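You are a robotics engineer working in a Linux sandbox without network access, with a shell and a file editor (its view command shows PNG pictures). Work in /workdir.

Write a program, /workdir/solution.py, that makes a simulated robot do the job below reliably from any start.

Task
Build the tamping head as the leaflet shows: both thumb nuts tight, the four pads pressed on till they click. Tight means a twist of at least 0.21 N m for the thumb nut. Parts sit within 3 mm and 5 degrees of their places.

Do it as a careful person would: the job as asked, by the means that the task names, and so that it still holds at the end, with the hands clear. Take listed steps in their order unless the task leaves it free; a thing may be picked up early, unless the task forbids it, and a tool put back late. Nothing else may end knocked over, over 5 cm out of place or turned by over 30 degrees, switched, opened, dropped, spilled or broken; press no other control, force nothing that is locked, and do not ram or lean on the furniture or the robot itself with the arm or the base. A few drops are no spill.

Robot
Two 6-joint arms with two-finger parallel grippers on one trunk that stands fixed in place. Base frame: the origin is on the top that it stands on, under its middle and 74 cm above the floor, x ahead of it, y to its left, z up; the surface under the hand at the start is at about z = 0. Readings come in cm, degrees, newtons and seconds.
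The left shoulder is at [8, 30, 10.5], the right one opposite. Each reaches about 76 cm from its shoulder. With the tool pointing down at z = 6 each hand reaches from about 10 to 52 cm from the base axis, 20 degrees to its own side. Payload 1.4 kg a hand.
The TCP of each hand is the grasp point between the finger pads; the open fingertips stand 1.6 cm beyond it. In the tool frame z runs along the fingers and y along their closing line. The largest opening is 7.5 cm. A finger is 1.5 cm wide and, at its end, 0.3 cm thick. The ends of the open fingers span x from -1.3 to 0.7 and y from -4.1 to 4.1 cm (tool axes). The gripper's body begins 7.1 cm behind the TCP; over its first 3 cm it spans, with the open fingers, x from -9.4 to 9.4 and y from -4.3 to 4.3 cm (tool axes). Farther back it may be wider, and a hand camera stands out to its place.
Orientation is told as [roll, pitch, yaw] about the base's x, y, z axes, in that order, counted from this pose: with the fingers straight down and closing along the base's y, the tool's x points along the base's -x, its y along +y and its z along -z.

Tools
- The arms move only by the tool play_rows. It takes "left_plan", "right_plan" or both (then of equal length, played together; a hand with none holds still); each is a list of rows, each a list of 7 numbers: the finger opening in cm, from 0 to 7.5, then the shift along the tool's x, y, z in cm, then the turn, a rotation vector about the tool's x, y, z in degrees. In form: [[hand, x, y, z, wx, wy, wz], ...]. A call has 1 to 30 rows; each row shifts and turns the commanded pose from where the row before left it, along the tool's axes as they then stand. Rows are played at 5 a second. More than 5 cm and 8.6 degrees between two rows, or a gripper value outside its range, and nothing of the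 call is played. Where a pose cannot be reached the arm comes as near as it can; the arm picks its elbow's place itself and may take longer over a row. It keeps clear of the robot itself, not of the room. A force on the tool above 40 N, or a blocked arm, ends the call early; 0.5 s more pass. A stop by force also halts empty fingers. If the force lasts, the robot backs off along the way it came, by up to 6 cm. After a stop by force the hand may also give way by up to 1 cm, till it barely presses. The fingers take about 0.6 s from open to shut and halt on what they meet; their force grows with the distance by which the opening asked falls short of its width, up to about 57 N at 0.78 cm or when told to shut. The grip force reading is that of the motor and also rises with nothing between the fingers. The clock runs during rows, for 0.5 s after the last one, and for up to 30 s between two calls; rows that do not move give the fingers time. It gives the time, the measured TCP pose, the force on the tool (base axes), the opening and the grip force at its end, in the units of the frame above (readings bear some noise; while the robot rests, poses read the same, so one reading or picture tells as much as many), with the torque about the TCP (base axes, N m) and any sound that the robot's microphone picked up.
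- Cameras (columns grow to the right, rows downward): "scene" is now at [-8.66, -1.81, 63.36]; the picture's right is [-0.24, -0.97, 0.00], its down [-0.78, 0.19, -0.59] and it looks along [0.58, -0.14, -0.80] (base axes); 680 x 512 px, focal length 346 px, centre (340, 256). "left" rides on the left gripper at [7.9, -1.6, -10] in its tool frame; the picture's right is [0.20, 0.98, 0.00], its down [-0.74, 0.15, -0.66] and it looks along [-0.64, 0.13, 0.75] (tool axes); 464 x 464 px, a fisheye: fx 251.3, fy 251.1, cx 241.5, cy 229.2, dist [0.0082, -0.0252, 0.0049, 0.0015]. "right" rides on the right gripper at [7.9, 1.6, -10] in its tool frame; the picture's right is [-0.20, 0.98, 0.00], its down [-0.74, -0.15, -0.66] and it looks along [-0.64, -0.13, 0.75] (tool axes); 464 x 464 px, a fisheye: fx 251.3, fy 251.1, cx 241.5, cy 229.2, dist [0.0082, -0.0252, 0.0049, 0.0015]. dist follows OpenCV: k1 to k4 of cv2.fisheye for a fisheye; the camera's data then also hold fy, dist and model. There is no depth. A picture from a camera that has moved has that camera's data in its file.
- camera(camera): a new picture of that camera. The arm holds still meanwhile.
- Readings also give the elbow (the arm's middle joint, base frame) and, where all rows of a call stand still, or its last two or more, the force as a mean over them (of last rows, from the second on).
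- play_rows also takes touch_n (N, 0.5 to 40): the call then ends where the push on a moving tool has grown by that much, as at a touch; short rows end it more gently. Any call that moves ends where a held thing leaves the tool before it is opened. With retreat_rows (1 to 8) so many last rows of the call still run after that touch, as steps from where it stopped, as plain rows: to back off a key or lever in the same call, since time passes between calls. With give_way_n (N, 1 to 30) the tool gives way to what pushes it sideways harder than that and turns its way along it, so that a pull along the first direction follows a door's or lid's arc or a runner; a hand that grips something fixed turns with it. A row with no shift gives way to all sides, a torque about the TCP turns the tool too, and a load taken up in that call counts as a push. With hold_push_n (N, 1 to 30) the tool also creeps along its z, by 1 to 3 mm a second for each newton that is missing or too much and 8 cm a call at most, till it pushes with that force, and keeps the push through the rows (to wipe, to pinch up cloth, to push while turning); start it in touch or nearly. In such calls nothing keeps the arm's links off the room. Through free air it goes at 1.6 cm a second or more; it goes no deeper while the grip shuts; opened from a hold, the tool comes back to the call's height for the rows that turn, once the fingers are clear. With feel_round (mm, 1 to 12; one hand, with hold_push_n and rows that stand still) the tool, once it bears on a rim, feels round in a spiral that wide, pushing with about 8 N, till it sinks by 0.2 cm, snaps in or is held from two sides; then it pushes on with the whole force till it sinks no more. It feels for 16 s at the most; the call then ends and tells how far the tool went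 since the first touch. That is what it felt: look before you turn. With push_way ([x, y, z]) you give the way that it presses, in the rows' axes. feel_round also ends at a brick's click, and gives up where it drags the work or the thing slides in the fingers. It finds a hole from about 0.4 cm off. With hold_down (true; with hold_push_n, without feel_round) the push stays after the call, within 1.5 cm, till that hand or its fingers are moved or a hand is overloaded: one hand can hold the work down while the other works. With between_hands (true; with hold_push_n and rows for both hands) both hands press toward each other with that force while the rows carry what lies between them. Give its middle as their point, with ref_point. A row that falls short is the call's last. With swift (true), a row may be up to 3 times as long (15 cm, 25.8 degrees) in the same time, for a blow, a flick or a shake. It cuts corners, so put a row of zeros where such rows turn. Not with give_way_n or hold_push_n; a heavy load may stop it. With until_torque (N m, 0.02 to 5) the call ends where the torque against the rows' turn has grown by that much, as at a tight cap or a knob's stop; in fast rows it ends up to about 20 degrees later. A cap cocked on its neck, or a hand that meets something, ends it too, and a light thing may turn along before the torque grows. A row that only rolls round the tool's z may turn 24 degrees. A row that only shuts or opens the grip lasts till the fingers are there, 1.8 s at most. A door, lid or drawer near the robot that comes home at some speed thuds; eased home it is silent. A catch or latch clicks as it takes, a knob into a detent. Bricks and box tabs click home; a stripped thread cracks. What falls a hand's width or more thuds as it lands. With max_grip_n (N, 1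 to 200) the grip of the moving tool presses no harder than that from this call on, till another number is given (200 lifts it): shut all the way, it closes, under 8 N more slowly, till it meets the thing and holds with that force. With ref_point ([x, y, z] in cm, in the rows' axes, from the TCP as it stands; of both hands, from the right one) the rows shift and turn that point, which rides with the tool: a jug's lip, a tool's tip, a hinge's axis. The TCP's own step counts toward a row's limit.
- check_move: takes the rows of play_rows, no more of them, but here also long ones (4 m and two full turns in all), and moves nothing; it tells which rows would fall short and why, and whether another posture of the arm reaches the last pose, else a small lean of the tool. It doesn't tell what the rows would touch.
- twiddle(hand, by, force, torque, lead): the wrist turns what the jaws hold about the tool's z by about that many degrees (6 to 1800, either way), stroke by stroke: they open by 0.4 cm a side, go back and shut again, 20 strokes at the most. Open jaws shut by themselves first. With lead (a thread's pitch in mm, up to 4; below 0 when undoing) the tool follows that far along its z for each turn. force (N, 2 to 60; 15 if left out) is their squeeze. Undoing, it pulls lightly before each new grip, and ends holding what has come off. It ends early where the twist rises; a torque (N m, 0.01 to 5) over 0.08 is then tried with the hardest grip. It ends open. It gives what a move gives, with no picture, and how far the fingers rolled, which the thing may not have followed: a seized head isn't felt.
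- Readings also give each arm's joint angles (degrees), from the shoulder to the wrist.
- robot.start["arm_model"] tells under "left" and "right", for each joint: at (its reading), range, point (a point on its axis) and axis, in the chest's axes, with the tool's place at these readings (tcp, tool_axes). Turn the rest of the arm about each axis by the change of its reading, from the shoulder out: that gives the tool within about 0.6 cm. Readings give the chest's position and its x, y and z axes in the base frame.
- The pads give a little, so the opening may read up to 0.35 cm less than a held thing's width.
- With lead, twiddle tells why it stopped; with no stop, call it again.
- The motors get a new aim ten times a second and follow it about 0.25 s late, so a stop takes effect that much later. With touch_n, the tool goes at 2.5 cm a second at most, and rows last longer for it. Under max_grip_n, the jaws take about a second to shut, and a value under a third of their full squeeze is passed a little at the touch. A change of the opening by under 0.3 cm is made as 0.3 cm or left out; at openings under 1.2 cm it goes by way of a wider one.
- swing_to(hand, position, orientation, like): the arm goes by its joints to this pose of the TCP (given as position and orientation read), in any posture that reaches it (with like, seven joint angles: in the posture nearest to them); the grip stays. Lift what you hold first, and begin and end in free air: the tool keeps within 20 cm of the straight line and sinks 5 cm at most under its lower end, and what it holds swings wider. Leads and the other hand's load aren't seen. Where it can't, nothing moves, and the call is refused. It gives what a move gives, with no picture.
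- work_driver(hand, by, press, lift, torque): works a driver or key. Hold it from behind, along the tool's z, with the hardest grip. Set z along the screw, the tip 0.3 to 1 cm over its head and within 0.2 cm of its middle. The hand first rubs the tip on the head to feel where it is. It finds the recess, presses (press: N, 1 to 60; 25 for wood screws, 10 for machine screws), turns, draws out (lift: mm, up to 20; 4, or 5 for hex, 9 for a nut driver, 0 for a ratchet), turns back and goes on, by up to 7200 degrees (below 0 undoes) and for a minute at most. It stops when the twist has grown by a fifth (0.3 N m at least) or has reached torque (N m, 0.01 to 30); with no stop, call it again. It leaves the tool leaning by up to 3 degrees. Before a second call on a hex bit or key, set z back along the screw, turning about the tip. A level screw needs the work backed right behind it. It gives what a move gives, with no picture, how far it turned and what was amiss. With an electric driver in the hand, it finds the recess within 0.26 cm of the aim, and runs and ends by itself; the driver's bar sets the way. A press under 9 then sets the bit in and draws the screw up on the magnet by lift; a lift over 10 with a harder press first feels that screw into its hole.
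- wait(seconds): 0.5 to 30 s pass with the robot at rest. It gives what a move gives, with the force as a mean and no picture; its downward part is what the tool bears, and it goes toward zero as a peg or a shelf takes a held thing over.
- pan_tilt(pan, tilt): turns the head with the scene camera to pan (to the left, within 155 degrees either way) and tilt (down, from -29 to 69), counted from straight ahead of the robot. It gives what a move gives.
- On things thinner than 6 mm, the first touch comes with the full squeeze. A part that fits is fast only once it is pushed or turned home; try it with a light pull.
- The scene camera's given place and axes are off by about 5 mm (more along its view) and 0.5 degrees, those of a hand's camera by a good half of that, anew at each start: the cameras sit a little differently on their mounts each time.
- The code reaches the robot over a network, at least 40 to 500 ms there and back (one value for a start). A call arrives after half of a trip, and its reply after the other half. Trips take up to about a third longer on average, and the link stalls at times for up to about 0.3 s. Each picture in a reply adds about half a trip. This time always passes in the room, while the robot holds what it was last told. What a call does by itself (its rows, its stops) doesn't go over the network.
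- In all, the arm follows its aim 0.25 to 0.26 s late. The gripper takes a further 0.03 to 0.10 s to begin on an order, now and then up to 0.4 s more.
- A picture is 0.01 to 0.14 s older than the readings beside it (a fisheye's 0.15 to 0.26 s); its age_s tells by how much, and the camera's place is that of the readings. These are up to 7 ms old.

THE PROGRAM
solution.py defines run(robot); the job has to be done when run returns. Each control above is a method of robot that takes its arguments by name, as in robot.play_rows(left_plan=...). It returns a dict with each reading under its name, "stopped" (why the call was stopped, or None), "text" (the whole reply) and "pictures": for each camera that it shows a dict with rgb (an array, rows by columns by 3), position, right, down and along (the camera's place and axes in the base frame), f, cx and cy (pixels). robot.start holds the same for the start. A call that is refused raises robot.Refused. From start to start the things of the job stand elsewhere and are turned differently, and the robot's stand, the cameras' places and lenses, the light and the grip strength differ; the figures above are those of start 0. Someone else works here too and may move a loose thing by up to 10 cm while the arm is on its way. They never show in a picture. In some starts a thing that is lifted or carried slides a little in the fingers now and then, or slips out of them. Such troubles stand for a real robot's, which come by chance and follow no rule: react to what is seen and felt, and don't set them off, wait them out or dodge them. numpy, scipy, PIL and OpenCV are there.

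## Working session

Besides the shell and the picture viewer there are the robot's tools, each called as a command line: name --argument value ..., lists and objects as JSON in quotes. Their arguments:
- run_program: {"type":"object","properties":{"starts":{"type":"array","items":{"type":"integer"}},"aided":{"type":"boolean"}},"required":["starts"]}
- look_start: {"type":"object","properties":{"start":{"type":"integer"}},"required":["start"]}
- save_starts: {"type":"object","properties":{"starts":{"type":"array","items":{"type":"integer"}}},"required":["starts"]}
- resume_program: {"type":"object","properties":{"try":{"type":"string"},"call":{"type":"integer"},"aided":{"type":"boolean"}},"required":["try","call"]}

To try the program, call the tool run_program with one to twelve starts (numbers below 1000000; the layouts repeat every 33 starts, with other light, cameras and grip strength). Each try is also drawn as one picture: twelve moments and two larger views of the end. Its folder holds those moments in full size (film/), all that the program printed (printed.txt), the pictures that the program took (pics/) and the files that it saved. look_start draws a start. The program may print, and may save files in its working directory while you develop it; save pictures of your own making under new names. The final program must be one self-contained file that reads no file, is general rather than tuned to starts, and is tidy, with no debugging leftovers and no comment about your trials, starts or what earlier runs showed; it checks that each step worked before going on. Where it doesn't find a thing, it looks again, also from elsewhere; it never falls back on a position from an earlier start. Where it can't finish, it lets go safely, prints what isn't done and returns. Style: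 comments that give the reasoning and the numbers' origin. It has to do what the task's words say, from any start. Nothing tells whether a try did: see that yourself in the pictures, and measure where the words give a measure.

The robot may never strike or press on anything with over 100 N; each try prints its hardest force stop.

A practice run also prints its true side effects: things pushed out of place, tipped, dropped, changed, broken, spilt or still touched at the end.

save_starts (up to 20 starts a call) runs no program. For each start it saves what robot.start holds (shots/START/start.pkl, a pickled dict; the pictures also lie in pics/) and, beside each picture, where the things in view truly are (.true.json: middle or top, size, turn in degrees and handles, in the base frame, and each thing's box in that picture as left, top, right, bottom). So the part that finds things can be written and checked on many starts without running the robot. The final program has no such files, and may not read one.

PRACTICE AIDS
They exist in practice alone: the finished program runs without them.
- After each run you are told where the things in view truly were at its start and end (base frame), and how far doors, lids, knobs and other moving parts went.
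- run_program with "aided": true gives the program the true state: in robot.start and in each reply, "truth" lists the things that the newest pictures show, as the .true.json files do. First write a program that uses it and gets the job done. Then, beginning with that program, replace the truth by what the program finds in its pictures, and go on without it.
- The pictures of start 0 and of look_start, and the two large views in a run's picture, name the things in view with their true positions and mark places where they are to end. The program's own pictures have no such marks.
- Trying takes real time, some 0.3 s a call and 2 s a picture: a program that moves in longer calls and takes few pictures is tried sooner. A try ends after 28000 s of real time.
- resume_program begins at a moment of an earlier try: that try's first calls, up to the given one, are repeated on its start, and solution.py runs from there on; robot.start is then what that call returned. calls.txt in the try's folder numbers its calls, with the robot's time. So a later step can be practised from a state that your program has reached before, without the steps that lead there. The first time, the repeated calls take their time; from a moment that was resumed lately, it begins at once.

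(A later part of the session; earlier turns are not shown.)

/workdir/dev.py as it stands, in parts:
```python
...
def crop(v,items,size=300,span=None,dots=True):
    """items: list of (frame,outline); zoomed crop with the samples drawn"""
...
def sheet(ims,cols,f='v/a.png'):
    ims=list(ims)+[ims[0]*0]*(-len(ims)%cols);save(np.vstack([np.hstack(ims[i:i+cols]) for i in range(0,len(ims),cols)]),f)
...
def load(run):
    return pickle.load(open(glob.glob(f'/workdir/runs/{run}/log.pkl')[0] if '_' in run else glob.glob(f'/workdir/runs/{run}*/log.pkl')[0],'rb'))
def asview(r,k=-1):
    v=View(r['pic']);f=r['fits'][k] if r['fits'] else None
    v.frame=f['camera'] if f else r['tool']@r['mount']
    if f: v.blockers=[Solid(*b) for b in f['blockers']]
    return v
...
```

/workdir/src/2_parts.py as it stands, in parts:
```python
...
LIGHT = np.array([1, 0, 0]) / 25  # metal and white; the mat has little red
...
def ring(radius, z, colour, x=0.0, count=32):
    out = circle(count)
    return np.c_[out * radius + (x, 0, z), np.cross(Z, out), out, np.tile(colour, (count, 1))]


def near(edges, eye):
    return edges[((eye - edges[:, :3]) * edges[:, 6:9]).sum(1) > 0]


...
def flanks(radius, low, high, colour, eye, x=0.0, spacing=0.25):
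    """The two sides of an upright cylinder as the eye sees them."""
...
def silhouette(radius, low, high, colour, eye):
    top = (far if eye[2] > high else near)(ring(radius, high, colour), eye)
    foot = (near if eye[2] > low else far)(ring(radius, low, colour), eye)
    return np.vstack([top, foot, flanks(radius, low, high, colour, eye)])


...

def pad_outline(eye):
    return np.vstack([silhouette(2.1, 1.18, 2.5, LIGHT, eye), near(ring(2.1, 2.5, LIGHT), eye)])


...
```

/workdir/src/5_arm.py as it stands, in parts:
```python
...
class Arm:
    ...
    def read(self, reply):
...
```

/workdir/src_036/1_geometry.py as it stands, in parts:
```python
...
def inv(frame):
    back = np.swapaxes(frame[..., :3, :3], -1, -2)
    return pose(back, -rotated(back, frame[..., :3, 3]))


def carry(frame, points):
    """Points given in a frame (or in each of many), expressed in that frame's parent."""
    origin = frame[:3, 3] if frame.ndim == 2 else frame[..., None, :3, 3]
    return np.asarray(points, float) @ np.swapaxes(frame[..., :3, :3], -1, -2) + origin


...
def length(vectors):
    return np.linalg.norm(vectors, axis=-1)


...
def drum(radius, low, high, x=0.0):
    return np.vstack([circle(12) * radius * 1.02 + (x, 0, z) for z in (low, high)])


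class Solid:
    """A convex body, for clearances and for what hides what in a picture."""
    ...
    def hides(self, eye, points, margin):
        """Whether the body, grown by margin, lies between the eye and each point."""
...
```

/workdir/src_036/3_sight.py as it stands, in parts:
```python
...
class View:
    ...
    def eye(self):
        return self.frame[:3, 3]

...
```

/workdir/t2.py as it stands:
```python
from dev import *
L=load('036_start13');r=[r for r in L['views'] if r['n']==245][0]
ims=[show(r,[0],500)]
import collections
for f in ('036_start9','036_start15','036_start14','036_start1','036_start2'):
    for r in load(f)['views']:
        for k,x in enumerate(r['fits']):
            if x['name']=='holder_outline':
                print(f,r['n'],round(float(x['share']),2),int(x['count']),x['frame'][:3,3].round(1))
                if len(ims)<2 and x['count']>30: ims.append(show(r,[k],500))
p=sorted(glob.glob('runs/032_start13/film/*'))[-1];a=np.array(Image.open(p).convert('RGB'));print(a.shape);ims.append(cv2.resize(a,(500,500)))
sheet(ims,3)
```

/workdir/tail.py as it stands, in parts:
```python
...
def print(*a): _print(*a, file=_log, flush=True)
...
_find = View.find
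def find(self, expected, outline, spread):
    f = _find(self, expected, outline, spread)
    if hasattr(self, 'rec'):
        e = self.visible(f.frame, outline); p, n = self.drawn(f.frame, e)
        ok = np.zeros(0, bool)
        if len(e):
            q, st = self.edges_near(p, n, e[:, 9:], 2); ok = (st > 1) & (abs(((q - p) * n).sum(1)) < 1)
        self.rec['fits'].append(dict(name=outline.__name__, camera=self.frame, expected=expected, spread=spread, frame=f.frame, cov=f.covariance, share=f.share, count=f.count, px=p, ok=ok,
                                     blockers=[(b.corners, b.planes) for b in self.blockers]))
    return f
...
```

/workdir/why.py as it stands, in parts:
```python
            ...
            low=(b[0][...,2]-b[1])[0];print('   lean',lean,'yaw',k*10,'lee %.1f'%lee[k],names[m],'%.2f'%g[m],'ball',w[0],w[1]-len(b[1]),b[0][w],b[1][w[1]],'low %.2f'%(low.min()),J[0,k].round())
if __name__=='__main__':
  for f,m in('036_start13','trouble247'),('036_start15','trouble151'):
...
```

```bash
cd /workdir && cat src/7_plan.py
```

```text
# ---------------------------------------------------------------------------- planning

# The camera mast stands on a round foot at the origin and leans back to the head; these are the
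# sizes by which the robot keeps clear of it. Each arm has a base plate.
MAST = [Solid(drum(5.3, 0, 6.2, -0.15)), Solid(box((-2.9, 2.9), (-2.1, 2.1), (0, 10.3))),
        Solid(np.vstack([drum(2.05, 9, 10, -0.1), drum(2.05, 51, 52, -14.8)]))]
ROBOT = MAST + [Solid(drum(9, 50, 72, -15))] + [Solid(box((3, 10.6), (19.4 * s, 40.6 * s), (0, 0.6))) for s in (1, -1)]
TUCKED = np.array([0, -60, 122, 76, 90, 0.0])  # the hand drawn in over its shoulder
STOWED = np.array([0, -25, 55, 70, 90, 0.0])  # the hand as high as the head, so that it hides nothing of the mat
RAISED = np.array([0, -12, 78, 70, 90, 0.0])  # the hand about 30 cm ahead of its shoulder and as high
ROOMY = 4.0  # cm; more clearance than this is not told apart
LEANS = np.array([*range(-40, 51, 10), 55, 60, 64, 67, 70])


def clearance(balls, solids, floor=0.0):
    """For each posture, the least gap from its balls to the solids and to a floor."""
    centres, radii = balls
    gaps = np.minimum(centres[..., 2] - radii - floor, ROOMY)
    radii = np.broadcast_to(radii, centres.shape[:-1])
    lowest, highest = centres - radii[..., None] - ROOMY, centres + radii[..., None] + ROOMY
    least, most = lowest.reshape(-1, 3).min(0), highest.reshape(-1, 3).max(0)
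    for solid in solids:
        low, high = solid.corners.min(0), solid.corners.max(0)
        if (most > low).all() and (least < high).all():
            near = ((highest > low) & (lowest < high)).all(-1)
            gaps[near] = np.minimum(gaps[near], solid.distance(centres[near]) - radii[near])
    return gaps.min(-1)


def room(arm, joints, balls, solids, floor, opening=WIDE_OPEN):
    """The clearance of an arm, also that of its hand and load from its own foot and upper arm."""
    centres, radii = balls
    gaps = clearance(balls, solids, floor)
    shoulder, elbow = np.moveaxis(arm.linkage.hinges(joints)[0][..., None, 1:3, :], -2, 0)
    for start, end, radius in (arm.stated.points[0] * (1, 1, 0), shoulder, 5.5), (shoulder, elbow, 4.5):
        span, offsets = end - start, centres[..., :-ARM_BALLS, :] - start
        share = np.clip((offsets * span).sum(-1) / (span * span).sum(-1), 0, 1)
        gaps = np.minimum(gaps, (length(offsets - share[..., None] * span) - radius - radii[:-ARM_BALLS]).min(-1))
    # The robot judges its distance from the mast by the command, which may lead the joints by 0.5 cm.
    close = clearance(balls, MAST, -9) < ROOMY
    if close.any():
        reading = joints[close] - arm.error(joints[close])
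        commanded = clearance(arm.balls(reading + arm.trail(reading, 0), opening, stated=True), MAST, -9) - 0.5
        gaps = np.array(gaps)
        gaps[close] = np.minimum(gaps[close], np.where(commanded < ROOMY - 1, commanded, ROOMY))
    return gaps


def foot(arm):
    return Solid(drum(6.0, 0, 16) + arm.stated.points[0] * (1, 1, 0))


def arm_solids(arm, joints):
    """An arm in a posture, as an obstacle for the other one."""
    centres, radii = arm.balls(joints, WIDE_OPEN, arm.held)
    corners = centres[:, None] + radii[:, None, None] * np.vstack([np.eye(3), -np.eye(3)]) * 1.2
    upper = np.vstack([corners[-ARM_BALLS:-6].reshape(-1, 3), foot(arm).corners[12:]])
    return [Solid(piece.reshape(-1, 3)) for piece in (corners[:-ARM_BALLS], corners[-7:], upper)] + [foot(arm)]


def spins(kind):
    """The turns about the upright that leave a part as it is."""
    return pose(turns(Z, np.arange(0, 360, kind.symmetry or 10)))


def grips(kind):
    """Tool poses in a part's frame, by lean and by yaw. The hand may lean about the line along
    which its fingers close: their faces stay upright, and it reaches farther and higher.
    A steep lean brings the camera down among the things on the mat, unless the part is taken near its top."""
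    leans = np.radians(LEANS)
    heights = np.maximum(np.minimum(4.2 + 8.4 * np.sin(leans) - 11.8 * np.cos(leans), kind.top - 0.25), kind.grip)
    return spins(kind) @ (pose(turns(Y, -LEANS) @ DOWN, np.outer(heights, Z)) @ shift(*-PINCH))[:, None]


def effort(arm, tools, lift, opening, solids, guided=True, lenient=False):
    """How awkward each tool pose is, along with the one a lift above it; infinite where it won't do.
    A guided part has to move straight up and down. A plan keeps a reserve for how a part will lie
    in the hand; the move itself is judged leniently."""
    lifted = arm.linkage.solve(shift(z=lift) @ tools) if guided else arm.linkage.above(tools, lift)
    joints = np.stack([arm.linkage.solve(tools), lifted])
    leeway = arm.linkage.leeway(joints - arm.errors[:6]).min(0)
    gaps = np.full(leeway.shape, -np.inf)
    reached = leeway > (1.5 if lenient else 5 if guided else 3)
    if reached.any():
        balls = arm.balls(joints[:, reached], opening)
        floor = np.where(balls[1] < 1.5, -1.2, -0.3)  # the fingertips may come down to the mat
        gaps[reached] = room(arm, joints[:, reached], balls, solids, floor, opening).min(0)
    cost = (np.maximum(16 - leeway, 0) / 8) ** 2 + (np.maximum(1.3 - gaps, 0) / 0.5) ** 2
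    cost += np.nan_to_num((joints[0, ..., 5] / 150) ** 2 + ((joints[0, ..., 4] - 90) / 60) ** 2)
    return np.where(gaps > (-0.2 if lenient else 0.15), cost, np.inf)


def off_axis(cameras, points):
    """For each camera pose, how many degrees off its axis the outermost of some points lies."""
    return np.degrees(np.arccos(unit(carry(inv(cameras), points))[..., 2])).max(-1)


def overlook(arm, tool, solids):
    """A posture about straight above a tool pose, with the hand and its load over all loose parts, and
    with the mat under that pose well within the picture."""
    changes = box(range(-44, 1, 2), range(-15, 31, 5), range(-25, 46, 5))
    joints = arm.linkage.solve(tool) + np.insert(changes, [0, 3, 3], 0, 1)
    balls, tools = arm.balls(joints, WIDE_OPEN, arm.held), arm.linkage.place(joints)
    cost = length(tools[:, :3, 3] - tool[:3, 3] - 8 * Z) + length(to_step(inv(tool) @ tools)[:, 3:]) / 8
    cost += np.maximum(off_axis(tools @ arm.mount, [tool[:3, 3] * (1, 1, 0)]) - 33, 0) / 2
    cost += 4 * np.maximum(2.5 - room(arm, joints, balls, solids, 7.5), 0)
    return joints[np.argmin(cost + 9 * np.maximum(4 - arm.linkage.leeway(joints), 0))]


def route(arm, goal, solids):
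    """Postures that lead to a goal posture with room to spare, and high over the parts on a long way."""
    start = arm.joints

    def lifted(joints):
        return [joints] + [joints + (hub - joints) * share * (PITCH if share < 1 else [0, 1, 1, 1, 1, 1])
                           for hub in (RAISED, TUCKED) for share in (0.25, 0.5, 0.75, 1)]

    def duration(stops):
        return abs(np.diff(stops, axis=0) * (1.5, 1.5, 1, 0.7, 0.5, 0.4)).max(1).sum()

    def judge(stops):
        """By how much a way is roomier than wanted, whether it will do at a pinch, and its postures."""
        path = np.vstack([np.linspace(a, b, int(duration([a, b]) / 3) + 2)[1:] for a, b in zip(stops, stops[1:])
                          if duration([a, b]) > 0] or [goal[None]])
        postures = np.vstack([start, path])
        centres, radii = arm.balls(postures, arm.opening, arm.held)
        gaps = room(arm, postures, (centres, radii), solids, -3, arm.opening)
        heights = (centres[..., 2] - radii).min(1)
        # Near its ends the way may be as tight and as low as they are.
        ways = [length(centres[:, 0] - centres[end, 0]) for end in (0, -1)]
        wanted = np.minimum.reduce([gaps[0] + 0.25 * ways[0], gaps[-1] + 0.25 * ways[1], 0 * gaps + 3.2])
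        high = np.minimum.reduce([heights[0] + 0.4 * ways[0] - 1.5, heights[-1] + 0.4 * ways[1] - 1.5, 0 * gaps + 11])
        least = np.minimum.reduce([gaps[0] + 0.06 * ways[0], gaps[-1] + 0.06 * ways[1], 0 * gaps + 1.2]) - 0.2
        will_do = (gaps > least).all() and heights.min() > min(*heights[[0, -1]], 3) - 0.3
        return will_do, min((gaps - wanted).min() + 0.2, (heights - high).min()), path

    best, draws = (False, -np.inf), np.random.default_rng(0)
    tries = [np.array([start, up, down, goal]) for up in lifted(start) for down in lifted(goal)]
    for stops in sorted(tries, key=duration):
        best = max(best, (*judge(stops), stops), key=lambda entry: entry[:2])
        if best[0] and best[1] >= 0:
            return best[2]
    # A tight corner: the best way so far gets a further stop near each end, and its stops are shifted at random.
    stops = np.insert(best[3], [1, 3], 0.7 * best[3][[0, 3]] + 0.3 * best[3][[1, 2]], 0)
    best = (*best[:3], stops)
    for number in range(400):
        stops = best[3].copy()
        stops[draws.integers(1, 5)] += draws.normal(0, (1, 1, 1.5, 1.5, 1.5, 2)) * draws.choice([1.5, 4, 10])
        stops[1:-1] = np.clip(stops[1:-1], arm.linkage.low + (5, 15, 20, 5, 30, 6), arm.linkage.high - (5, 5, 25, 5, 30, 6))
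        best = max(best, (*judge(stops), stops), key=lambda entry: entry[:2])
        if best[0] and (best[1] >= 0 or number > 100):
            return best[2]
    raise Trouble(f'there is no clear way for the {arm.side} arm')


def lookouts(arm, points, solids, count, distances):
    """Postures, unlike each other, from which the hand's camera sees all the points, with ample room."""
    draws = np.random.default_rng(0).uniform(-1, 1, (6000, 6))
    joints = (0, 25, 70, 55, 90, 0) + draws * (25, 50, 55, 28, 35, 105)
    joints[:, 0] += arm.linkage.swivel_to(points.mean(0))
    cameras = arm.linkage.place(joints) @ arm.mount
    off, away = off_axis(cameras, points), length(cameras[:, :3, 3] - points.mean(0))
    steep = (cameras[:, 2, 3] - points[:, 2].mean()) / away
    cost = np.maximum(off - 38, 0) / 3 + abs(away - np.clip(away, *distances)) / 4 + np.maximum(0.6 - steep, 0) * 12
    order = [i for i in np.argsort(cost)[:600] if off[i] < 50]
    balls = arm.balls(joints[order], WIDE_OPEN)
    order = np.array(order, int)[(room(arm, joints[order], balls, solids, 8) >= ROOMY) & (arm.linkage.leeway(joints[order]) > 4)]
    if not len(order):
        return []
    joints, cost = joints[order], cost[order]
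    chosen = [np.argmin(cost + off[order] / 20)]
    while len(chosen) < min(count, len(joints)):
        apart = length((joints[:, None] - joints[chosen]) * (1, 1.5, 1.5, 1.5, 1.2, 0.6)).min(1)
        chosen.append(np.argmax(apart - 20 * cost))
    return joints[chosen]
```

```bash
cd /workdir && cat > t.py <<'EOF'
from dev import *
import os,re
for run in sorted(glob.glob('runs/0*_start*')):
    if not os.path.exists(run+'/log.pkl') or not os.path.exists(run+'/log.txt'): continue
    ns=[int(m[1]) for m in re.finditer(r'TROUBLE.*slipped out of the hand (\d+)',open(run+'/log.txt').read())]
    if not ns: continue
    L=load(run[5:]); C={c[0]:c for c in L['calls']}
    for n in ns:
        v=[v for v in L['views'] if v['n']<=n and v['held']][-1]; h=v['side']; p=(v['tool']@v['held'][1])[:3,3]
        print(run[5:],n,v['held'][0],'at',p,'tool x',v['tool'][:3,0],'y',v['tool'][:3,1])
        for k in range(n-3,n+1):
            c=C[k]; r=c[3]
            print('    ',k,c[1],len(c[2].get(h+'_plan',[])),'t',r.get('time'),r.get(h+'_position'),'gap',r.get(h+'_finger_gap'),r.get(h+'_gripper_force'),r.get('stopped'),r.get('heard'))
        if 'truth' in L:
            for m in [m for m in sorted(L['truth']) if m<n][-1:]+[m for m in sorted(L['truth']) if m>n][:6]:
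                T=[t for t in L['truth'][m] if v['held'][0] in t['name'] and length(np.array(t['centre'][:2])-p[:2])<8]
                if T: print('     truth',m,[(t['centre'],t['tilt']) for t in T])
                if T and m>n: break
EOF
python3 t.py
```

```text
032_start13 224 piston rod at [33.01  5.67  9.  ] tool x [-0.63  0.41 -0.66] y [ 0.55  0.84 -0.01]
     221 play_rows 8 t 541.3 [66.06, 20.29, 10.85] gap 0.0 43.8 stopped in row 6 (left hand): the held thing left the tool; the commanded pose is now the measured one None
     222 play_rows 30 t 548.3 [39.39, 6.1, 17.66] gap 0.0 43.9 None None
     223 play_rows 11 t 551.3 [32.02, 6.78, 15.06] gap 0.0 43.6 None None
     224 camera 0 t None None gap None None None None
036_start14 58 barrel at [44.72 -0.83  0.22] tool x [-0.88 -0.32 -0.34] y [-0.35  0.94 -0.  ]
     55 play_rows 9 t 156.4 [44.06, -0.23, 4.54] gap 5.8 0.1 None None
     56 play_rows 6 t 158.2 [44.08, -0.18, 4.62] gap 3.02 46.5 None None
     57 camera 0 t None None gap None None None None
     58 play_rows 8 t 160.2 [44.36, -0.08, 8.85] gap 0.0 0.0 stopped in row 6 (right hand): the held thing left the tool; the commanded pose is now the measured one None
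038_start13 194 piston rod at [57.07 52.64  0.26] tool x [-0.66 -0.56 -0.5 ] y [-0.64  0.76  0.  ]
     191 play_rows 6 t 479.1 [56.77, 51.78, 6.55] gap 1.09 47.5 None None
     192 camera 0 t None None gap None None None None
     193 play_rows 8 t 482.1 [57.02, 52.09, 10.29] gap 0.0 43.8 stopped in row 6 (left hand): the held thing left the tool; the commanded pose is now the measured one None
     194 swing_to 0 t 483.2 [57.4, 52.32, 11.76] gap 0.0 43.8 None None
     truth 192 [([57.0, 52.5, 3.8], 1)]
     truth 200 [([57.7, 52.5, 3.8], 0)]
038_start13 397 thumb nut at [14.88 -0.41 -0.09] tool x [-0.34 -0.92 -0.18] y [-0.94  0.35  0.  ]
     394 play_rows 6 t 977.9 [12.74, 0.68, 3.2] gap 2.85 45.0 None None
     395 camera 0 t None None gap None None None None
     396 play_rows 8 t 980.6 [12.84, 0.61, 6.81] gap 0.51 0.1 stopped in row 7 (right hand): the held thing left the tool; the commanded pose is now the measured one None
     397 swing_to 0 t 981.7 [12.71, 0.59, 6.81] gap 0.0 22.2 None None
     truth 395 [([22.5, -0.3, 0.9], 0), ([14.8, -1.1, 0.9], 0)]
038_start9 246 piston rod at [56.1  18.78  0.11] tool x [-0.93  0.16 -0.34] y [0.17 0.99 0.01]
     243 play_rows 6 t 565.1 [55.61, 18.26, 7.61] gap 1.09 51.2 None None
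     244 camera 0 t None None gap None None None None
     245 play_rows 8 t 568.0 [56.01, 18.1, 11.63] gap 0.0 39.2 stopped in row 5 (left hand): the held thing left the tool; the commanded pose is now the measured one None
     246 swing_to 0 t 569.0 [56.04, 18.09, 11.74] gap 0.0 38.9 None None
     truth 244 [([55.9, 18.6, 3.8], 0)]
     truth 252 [([57.1, 18.3, 3.8], 0)]
038_start9 300 piston rod at [76.27 41.22  0.46] tool x [-0.5   0.   -0.86] y [-0.01  1.    0.01]
     297 play_rows 6 t 683.4 [74.99, 41.5, 8.8] gap 1.09 51.2 None None
     298 camera 0 t None None gap None None None None
     299 play_rows 8 t 686.0 [75.53, 41.3, 13.65] gap 0.0 39.7 stopped in row 6 (left hand): the held thing left the tool; the commanded pose is now the measured one None
     300 swing_to 0 t 687.0 [75.57, 41.22, 14.16] gap 0.0 39.2 None None
     truth 298 [([75.6, 41.4, 3.8], 0)]
     truth 306 [([76.0, 41.9, 3.8], 0)]
```

```bash
cd /workdir && cat src/3b_spot.py; grep -n "PINCH =\|^def \|^class \|    def " src/1_geometry.py src/4_linkage.py | cut -c1-140; sed -n '/^FINGER/,$p' src/4_linkage.py
```

```text
# ---------------------------------------------------------------------------- spotting things

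CELL = 0.5  # cm; the grid of places that are tried


def hues(image):
    """How much each pixel is of each hue, from 0 to 1. The mat's sheen adds white that changes
    with the way of looking, so the hues are told by differences between the channels."""
    red, green, blue = cv2.split(cv2.GaussianBlur(image, (0, 0), 0.6))

    def all_of(*margins):
        return np.clip(np.minimum.reduce(margins) / 8 + 0.5, 0, 1)

    return {'mat': all_of(green - red - 7, green - 1.08 * red, green - blue + 5, 165 - green),
            'blue': all_of(blue - green - 6, blue - red - 20, blue - 2 * red + 10),
            'brass': all_of(green - blue - 22, green - 1.4 * blue, red - green + 2, 1.45 * green - red),
            'red': all_of(red - green - 6, red - 1.15 * green),
            'light': all_of(red - 95, red - 0.86 * green, blue - 0.72 * red),
            'paper': all_of(red - 85, red - 0.92 * green, 1.6 * blue - red),
            'print': np.clip((cv2.blur(green, (9, 9)) - green) / 10, 0, 1),
            'white': all_of(red - 150, red - 0.9 * green, blue - 0.8 * red),
            'black': all_of(52 - green, 56 - blue, red + blue - 2 * green + 12),
            'card': all_of(red - 1.06 * green, red - blue - 25, red - 1.3 * blue)}


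def patch(half_x, half_y, z, y=0.0):
    return box(np.arange(-half_x, half_x + 0.01, CELL), np.arange(-half_y, half_y + 0.01, CELL) + y, [z])


def disc(radius, z, hole=0.0):
    points = patch(5, 5, z)
    return points[(length(points[:, :2]) <= radius) & (length(points[:, :2]) >= hole)]


def ends(x, half_y, z):
    return box((-x - CELL, -x, x, x + CELL), np.arange(-half_y, half_y + 0.01, CELL), [z])


def sides(half_x, y, z):
    return box(np.arange(-half_x, half_x + 0.01, CELL), (-y, y), [z])


# What tells a thing: a hue, level points in its frame, and the share of them that has that hue.
# The mat all round tells the parts from their drawings on the leaflet and from the robot.
CUES = {
    LEAFLET: [('paper', patch(20, 0, 1, 0.5), 0.9), ('paper', patch(20, 0, 12, 6.6), 0.6),
              ('paper', patch(20, 0, 22, 12.5), 0.6), ('print', patch(19, 4, 8, 4.3), 0.12),
              ('mat', patch(21, 0, 0, -1), 0.75), ('mat', ends(22.5, 1.5, 1) + Y, 0.7)],
    CARTON: [('card', patch(7.5, 5, 8), 0.9)],
    MANIFOLD: [('light', patch(15, 2.5, DECK), 0.9), ('mat', sides(15, 5, 1.5), 0.7), ('mat', ends(17, 2, 1.5), 0.6)],
    PLATE: [('black', sides(15, 1.5, 1.2), 0.9), ('mat', sides(15, 3.5, 0.6), 0.8), ('mat', ends(16.5, 1.5, 0.6), 0.7),
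            ('brass', np.vstack([disc(1.05, 1.2, 0.6) + (x, 0, 0) for x in PORTS]), 0.3)],
    HOLDER: [('black', patch(9, 1.5, 1.6), 0.9), ('mat', sides(9, 3.5, 0.8), 0.8), ('mat', ends(10.5, 1.5, 0.8), 0.8)],
    PAD: [('white', disc(1.8, 2.5), 0.95), ('mat', disc(3.4, 1.8, 2.8), 0.75)],
    BARREL: [('blue', disc(1.5, 0.7), 0.7), ('blue', disc(1.5, 4.5), 0.7), ('mat', disc(3.1, 0, 2.5), 0.55),
             ('mat', disc(3.1, 5, 2.5), 0.4)],
    NUT: [('brass', disc(1.3, 1.6, 0.4), 0.8), ('mat', disc(2.8, 1.2, 2.2), 0.75)],
    ROD: [('red', disc(1.5, 0.7, 0.9), 0.2), ('light', disc(1.1, 1.5), 0.45), ('mat', disc(2.8, 0.8, 2.2), 0.7),
          ('light', disc(0.6, 7.5), 0.4)],
}


def spot(view, kinds, middle, reach):
    """Things of these kinds within reach of a place, each with a score of up to about 1, the best first."""
    steps = np.arange(-reach, reach, CELL)
    grid = np.stack(np.meshgrid(middle[0] + steps, middle[1] + steps, 0, indexing='ij'), -1)[:, :, 0]
    shades, found = hues(view.image), []
    rows, columns = view.image.shape[:2]
    coarse = np.stack(np.meshgrid(np.arange(1.5, columns, 4), np.arange(1.5, rows, 4)), -1)
    covered = hidden(view.blockers, view.eye, view.on_level(coarse.reshape(-1, 2), 0)).reshape(coarse.shape[:2])
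    covered = cv2.resize(covered.astype(np.uint8), (columns, rows), interpolation=cv2.INTER_NEAREST) > 0
    for hue, shade in shades.items():  # what is hidden may well be mat, and counts half for the rest
        shade[covered] = 1 if hue == 'mat' else shade[covered] / 2

    def from_above(hue, z):
        pixels = view.pixels(grid + (0, 0, z)).astype(np.float32)
        return cv2.remap(shades[hue], pixels[..., 0], pixels[..., 1], cv2.INTER_LINEAR)

    for kind in kinds:
        maps = [from_above(hue, points[0, 2]) for hue, points, _ in CUES[kind]]
        yaws = np.arange(0, kind.symmetry, 4) if kind.symmetry else [0]
        scores = np.ones((len(yaws), len(steps), len(steps)), np.float32)
        for score, yaw in zip(scores, yaws):
            for shade, (_, points, share) in zip(maps, CUES[kind]):
                cells = np.round(points @ turns(Z, yaw).T / CELL).astype(int)[:, :2]
                half = abs(cells).max(0)
                kernel = np.zeros(2 * half + 1, np.float32)
                np.add.at(kernel, tuple((cells + half).T), 1 / len(cells) / share)
                met = cv2.filter2D(shade, -1, kernel, borderType=cv2.BORDER_CONSTANT)
                score *= np.interp(met, (0.4, 1, 1.5), (0, 1, 1.05))
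        best = scores.max(0)
        for i, j in np.argwhere((best > 0.3) & (best == cv2.dilate(best, np.ones((9, 9))))):
            found.append((best[i, j], Thing(kind, pose((0, 0, yaws[scores[:, i, j].argmax()]), grid[i, j]))))
    return sorted(found, key=lambda entry: -entry[0])


def clash(one, other):
    """Whether two things stand in each other's place."""
    if one.kind is other.kind and length(one.place - other.place) < 3.5:  # parts stand 5 cm apart or more
        return True
    return any(solid.distance(b.place + Z / 2) < 1 for a, b in ((one, other), (other, one)) for solid in a.solids())
src/1_geometry.py:25:class Trouble(Exception):
src/1_geometry.py:31:def pose(turn=(0, 0, 0), place=(0, 0, 0)):
src/1_geometry.py:41:def shift(x=0.0, y=0.0, z=0.0):
src/1_geometry.py:45:def turns(axis, angles):
src/1_geometry.py:51:def rotated(turn, vectors):
src/1_geometry.py:55:def inv(frame):
src/1_geometry.py:60:def carry(frame, points):
src/1_geometry.py:66:def to_pose(step):
src/1_geometry.py:71:def to_step(frame):
src/1_geometry.py:76:def squared_up(axes):
src/1_geometry.py:81:def turned_about(frame, turn, point):
src/1_geometry.py:86:def heading(vector):
src/1_geometry.py:90:def angle_about(axis, start, end):
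src/1_geometry.py:96:def wrap(angle):
src/1_geometry.py:100:def length(vectors):
src/1_geometry.py:104:def unit(vectors):
src/1_geometry.py:108:def circle(count):
src/1_geometry.py:113:def box(xs, ys, zs):
src/1_geometry.py:117:def drum(radius, low, high, x=0.0):
src/1_geometry.py:121:class Solid:
src/1_geometry.py:124:    def __init__(self, corners, planes=None):
src/1_geometry.py:130:    def at(self, frame):
src/1_geometry.py:133:    def distance(self, points):
src/1_geometry.py:137:    def hides(self, eye, points, margin):
src/1_geometry.py:147:def hidden(solids, eye, points, margin=0.1):
src/4_linkage.py:9:class Linkage:
src/4_linkage.py:13:    def __init__(self, start, side):
src/4_linkage.py:27:    def moved(self, frame):
src/4_linkage.py:34:    def link(self, joint, angles):
src/4_linkage.py:38:    def links(self, joints):
src/4_linkage.py:43:    def place(self, joints):
src/4_linkage.py:46:    def hinges(self, joints):
src/4_linkage.py:51:    def levers(self, joints, point):
src/4_linkage.py:56:    def loads(self, joints):
src/4_linkage.py:66:    def swivel_to(self, point):
src/4_linkage.py:70:    def solve(self, tool):
src/4_linkage.py:93:    def swung_up(self, joints, point, height):
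src/4_linkage.py:97:    def above(self, tool, height):
src/4_linkage.py:105:    def leeway(self, joints):
src/4_linkage.py:118:PINCH = np.array([-0.1, 0.0, 0.9])  # the middle of the fingertips' faces
src/4_linkage.py:122:def finger_solids(opening):
src/4_linkage.py:128:def hand_balls(opening, eye):
src/4_linkage.py:144:def arm_balls(linkage, joints):
FINGER = np.array([(1.65, -0.4, 0.3), (0.9, -0.9, 0.4), (0.1, -1.6, 0.6), (-0.9, -2.4, 0.9), (-1.9, -3.2, 1.2),
                   (-3.0, -4.0, 1.6), (-4.3, -5.2, 2.3), (-5.8, -6.5, 2.8)])
FINGER_FRONT = 0.7
PINCH = np.array([-0.1, 0.0, 0.9])  # the middle of the fingertips' faces
PALM = Solid(box((-9.4, 0.7), (-6, 6), (-20, -5.8)))


def finger_solids(opening):
    return [Solid([(x, side * (opening / 2 + y), z) for z, back, thick in rows
                   for x in (back, FINGER_FRONT) for y in (0, thick)])
            for side in (1, -1) for rows in (FINGER[:4] + np.outer([1, 0, 0, 0], (0.2, 0, 0)), FINGER[3:])]


def hand_balls(opening, eye):
    """The hand as balls (x, y, z, radius) in the tool's frame. Each finger widens into its carriage."""
    rows = [*FINGER[:6], (-4.4, -6.4, 2.1), (-6.0, -9.0, 2.5), (-7.3, -9.7, 2.7)]
    fingers = [(x, side * (opening + thick) / 2, z, thick / 2 + 0.05) for z, back, thick in rows for side in (1, -1)
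               for x in np.linspace(back + thick / 2, FINGER_FRONT - thick / 4, 2 + int(-back / max(thick, 0.8)))]
    rails = np.c_[box((-7.6, -5.1, -2.6, -0.1), (-2.5, 0, 2.5), [-8.8]), np.full(12, 2.0)]
    motor = [(-4.4, 0, z, 3.5) for z in (-12.0, -15.0, -17.5)]
    camera = [(*eye + (0.5, 0, -0.9), 1.6), (2.2, eye[1] / 3, -11.5, 1.0), (5.2, eye[1] * 2 / 3, -11.3, 1.0)]
    return np.vstack([fingers, rails, motor, camera])


# The upper arm, the forearm and the wrist as balls: after which joint, how far on to the next, radius.
LIMBS = [(1, 0.5, 5), (1, 0.75, 5), (1, 1, 6), (2, 0.25, 5), (2, 0.5, 4.5), (2, 0.75, 4.5), (2, 1, 4.5), (3, 1, 3.5)]
ARM_BALLS = len(LIMBS) + 1


def arm_balls(linkage, joints):
    """The limbs, and the motor that stands out from the wrist."""
    points, axes = linkage.hinges(joints)
    centres = [points[..., i, :] * (1 - share) + points[..., i + 1, :] * share for i, share, _ in LIMBS]
    outward = np.sign((linkage.points[4] - linkage.wrist) @ linkage.axes[4])
    centres.append(points[..., 4, :] + 2.3 * outward * axes[..., 4, :])
    return np.stack(centres, -2), np.r_[np.array(LIMBS)[:, 2], 3.7]
```

```bash
cd /workdir && cp -r src src_038
cat > t.py <<'EOF'
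from dev import *
GREY = LIGHT + np.array([1, -1, 0]) / 14
def stripe(radius, low, high, colour, eye):
    edges = [near(ring(radius, z, colour), eye) for z in (low, high)]
    edges[0][:, 6:9], edges[1][:, 6:9] = -Z, Z
    return np.vstack(edges)
def new_outline(eye):
    slope = np.degrees(np.arctan2(eye[2] - 1.8, length(eye[:2]) - 2.1))
    edges = [silhouette(2.1, 1.18, 2.5, GREY, eye)]
    if slope < 44:
        edges += [stripe(2.1, z, z + 0.27, -1.5*LIGHT, eye) for z in (1.42, 1.92)]
        hub = np.vstack([near(ring(1.15,0,GREY,count=20),eye),flanks(1.15, 0, 1.1, GREY, eye)])
        edges.append(hub[~Solid(drum(2.1,1.18,2.5)).hides(eye,hub[:,:3],0.0)])
    if slope > 35: edges.append(near(ring(2.1, 2.48, LIGHT), eye))
    return np.vstack(edges)
if __name__=='__main__':
  ims=[];R=[]
  for s in (14,5,3,17,22):
    L=load('038_start%d'%s); V=L['views']
    for i,r in enumerate(V):
        ks=[k for k,f in enumerate(r['fits']) if f['name']=='pad_outline']
        if r['held'] or len(ks)!=1 or len(r['fits'])!=1: continue
        f=r['fits'][ks[0]]; v=asview(r,ks[0]); e=carry(inv(f['expected']),v.eye)
        g=v.find(f['expected'],new_outline,f['spread']); sl=np.degrees(np.arctan2(e[2] - 1.8, length(e[:2]) - 2.1))
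        R.append((sl,s,r['n'],f['share'],g.share,g.count,(g.frame-f['frame'])[:3,3],crop(v,[(g.frame,new_outline)],200)))
  R.sort(key=lambda r:r[0])
  for r in R[::2]: print('%.0f %d %d old %.2f new %.2f %d'%r[:6],r[6])
  sheet([r[7] for r in R[:16]+R[16::3]][:35],7)
EOF
python3 t.py; cp t.py t2.py
```

```text
3 22 1179 old 0.21 new 0.40 45 [-0.12 -0.89 -0.39]
4 22 1169 old 0.35 new 0.38 44 [ 0.17  0.68 -0.54]
5 22 1237 old 0.27 new 0.39 44 [ 0.13 -0.05 -0.06]
6 22 1209 old 0.36 new 0.41 46 [ 0.24 -0.09 -0.07]
9 22 1227 old 0.45 new 0.41 46 [ 0.25 -0.1  -0.08]
12 22 1207 old 0.55 new 0.58 66 [ 0.26 -0.14 -0.09]
13 22 1235 old 0.61 new 0.66 73 [ 0.09 -0.04 -0.04]
14 22 1167 old 0.54 new 0.63 70 [ 0.07 -0.04 -0.03]
18 17 1390 old 0.41 new 0.59 66 [ 0.05 -0.01 -0.03]
23 17 1398 old 0.82 new 0.80 87 [-0.01  0.01  0.  ]
28 22 1135 old 0.88 new 0.67 73 [-0.  0.  0.]
29 14 1281 old 0.64 new 0.72 79 [ 0.01 -0.02  0.01]
30 22 1214 old 0.91 new 0.60 67 [ 0.01 -0.   -0.  ]
30 22 1184 old 0.95 new 0.61 70 [-0.01  0.01  0.01]
31 3 1365 old 0.54 new 0.70 78 [-0.01  0.03 -0.  ]
32 22 1204 old 0.95 new 0.59 66 [ 0.01 -0.    0.01]
32 22 1232 old 0.96 new 0.63 70 [-0.04  0.03  0.03]
37 22 1222 old 0.95 new 0.59 74 [-0.01  0.    0.01]
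37 22 1240 old 0.95 new 0.59 74 [ 0.02 -0.01 -0.01]
39 22 1192 old 0.93 new 0.56 70 [ 0.01 -0.   -0.  ]
40 22 1202 old 0.93 new 0.55 68 [ 0. -0.  0.]
40 14 1350 old 0.66 new 0.62 74 [0.01 0.   0.  ]
40 14 1279 old 0.93 new 0.69 82 [-0.01 -0.01  0.02]
41 5 997 old 0.88 new 0.67 79 [-0. -0. -0.]
41 17 1155 old 0.93 new 0.58 69 [0.   0.   0.01]
41 14 1015 old 0.93 new 0.65 80 [0.   0.01 0.01]
41 17 1425 old 0.48 new 0.55 65 [-0.03  0.02  0.04]
41 5 973 old 0.95 new 0.65 77 [-0.    0.01  0.01]
42 14 907 old 0.96 new 0.65 77 [-0.    0.    0.01]
42 14 1152 old 0.91 new 0.69 85 [-0.01 -0.01  0.01]
44 22 1095 old 0.95 new 0.96 54 [ 0.01 -0.   -0.  ]
45 17 1393 old 0.93 new 0.93 52 [ 0.01 -0.   -0.  ]
48 3 1294 old 0.98 new 0.96 54 [-0.    0.    0.01]
49 5 1156 old 0.96 new 0.95 53 [-0.01 -0.01  0.01]
49 5 1251 old 0.95 new 0.95 53 [-0.   -0.    0.01]
49 5 971 old 0.96 new 0.96 54 [-0.    0.    0.01]
50 17 1423 old 0.91 new 0.93 52 [0. 0. 0.]
50 5 995 old 1.00 new 1.00 56 [-0.01 -0.01  0.01]
50 14 1013 old 0.95 new 0.96 54 [0.   0.   0.01]
51 3 1124 old 0.96 new 0.98 55 [-0.01 -0.    0.01]
51 3 1360 old 0.93 new 0.96 54 [-0.   -0.    0.01]
51 14 937 old 0.89 new 0.89 50 [-0.02 -0.01  0.02]
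51 5 1102 old 0.95 new 0.96 54 [-0.01 -0.01  0.02]
52 17 1097 old 0.86 new 0.89 50 [0. 0. 0.]
52 17 1435 old 0.66 new 0.86 48 [ 0.   -0.01  0.01]
52 14 1451 old 0.88 new 0.89 50 [-0.01 -0.01  0.01]
53 17 1361 old 0.91 new 0.91 51 [-0. -0.  0.]
56 5 1124 old 0.98 new 0.98 55 [-0.01 -0.    0.01]
57 5 1100 old 0.88 new 0.88 49 [-0.01 -0.    0.02]
58 14 1147 old 0.96 new 0.96 54 [-0.   -0.01  0.01]
58 5 1248 old 0.91 new 0.95 53 [-0.01 -0.    0.01]
58 14 880 old 0.98 new 0.98 55 [-0.    0.    0.01]
58 22 1069 old 0.96 new 0.98 55 [0.   0.   0.01]
59 14 1479 old 0.93 new 0.93 52 [-0.    0.    0.01]
59 17 1433 old 0.95 new 0.95 53 [ 0.01 -0.   -0.  ]
59 14 1449 old 0.93 new 0.93 52 [-0.   -0.    0.01]
59 17 1359 old 0.91 new 0.91 51 [-0.   -0.    0.01]
60 3 1291 old 0.96 new 0.98 55 [-0.    0.    0.01]
60 14 1345 old 0.89 new 0.93 52 [-0.   -0.01  0.02]
63 17 1092 old 0.91 new 0.91 51 [-0.  0.  0.]
66 17 1430 old 0.95 new 0.95 53 [0. 0. 0.]
66 14 1446 old 0.93 new 0.95 52 [ 0. -0. -0.]
90 3 1324 old 0.00 new 0.00 0 [0. 0. 0.]
```

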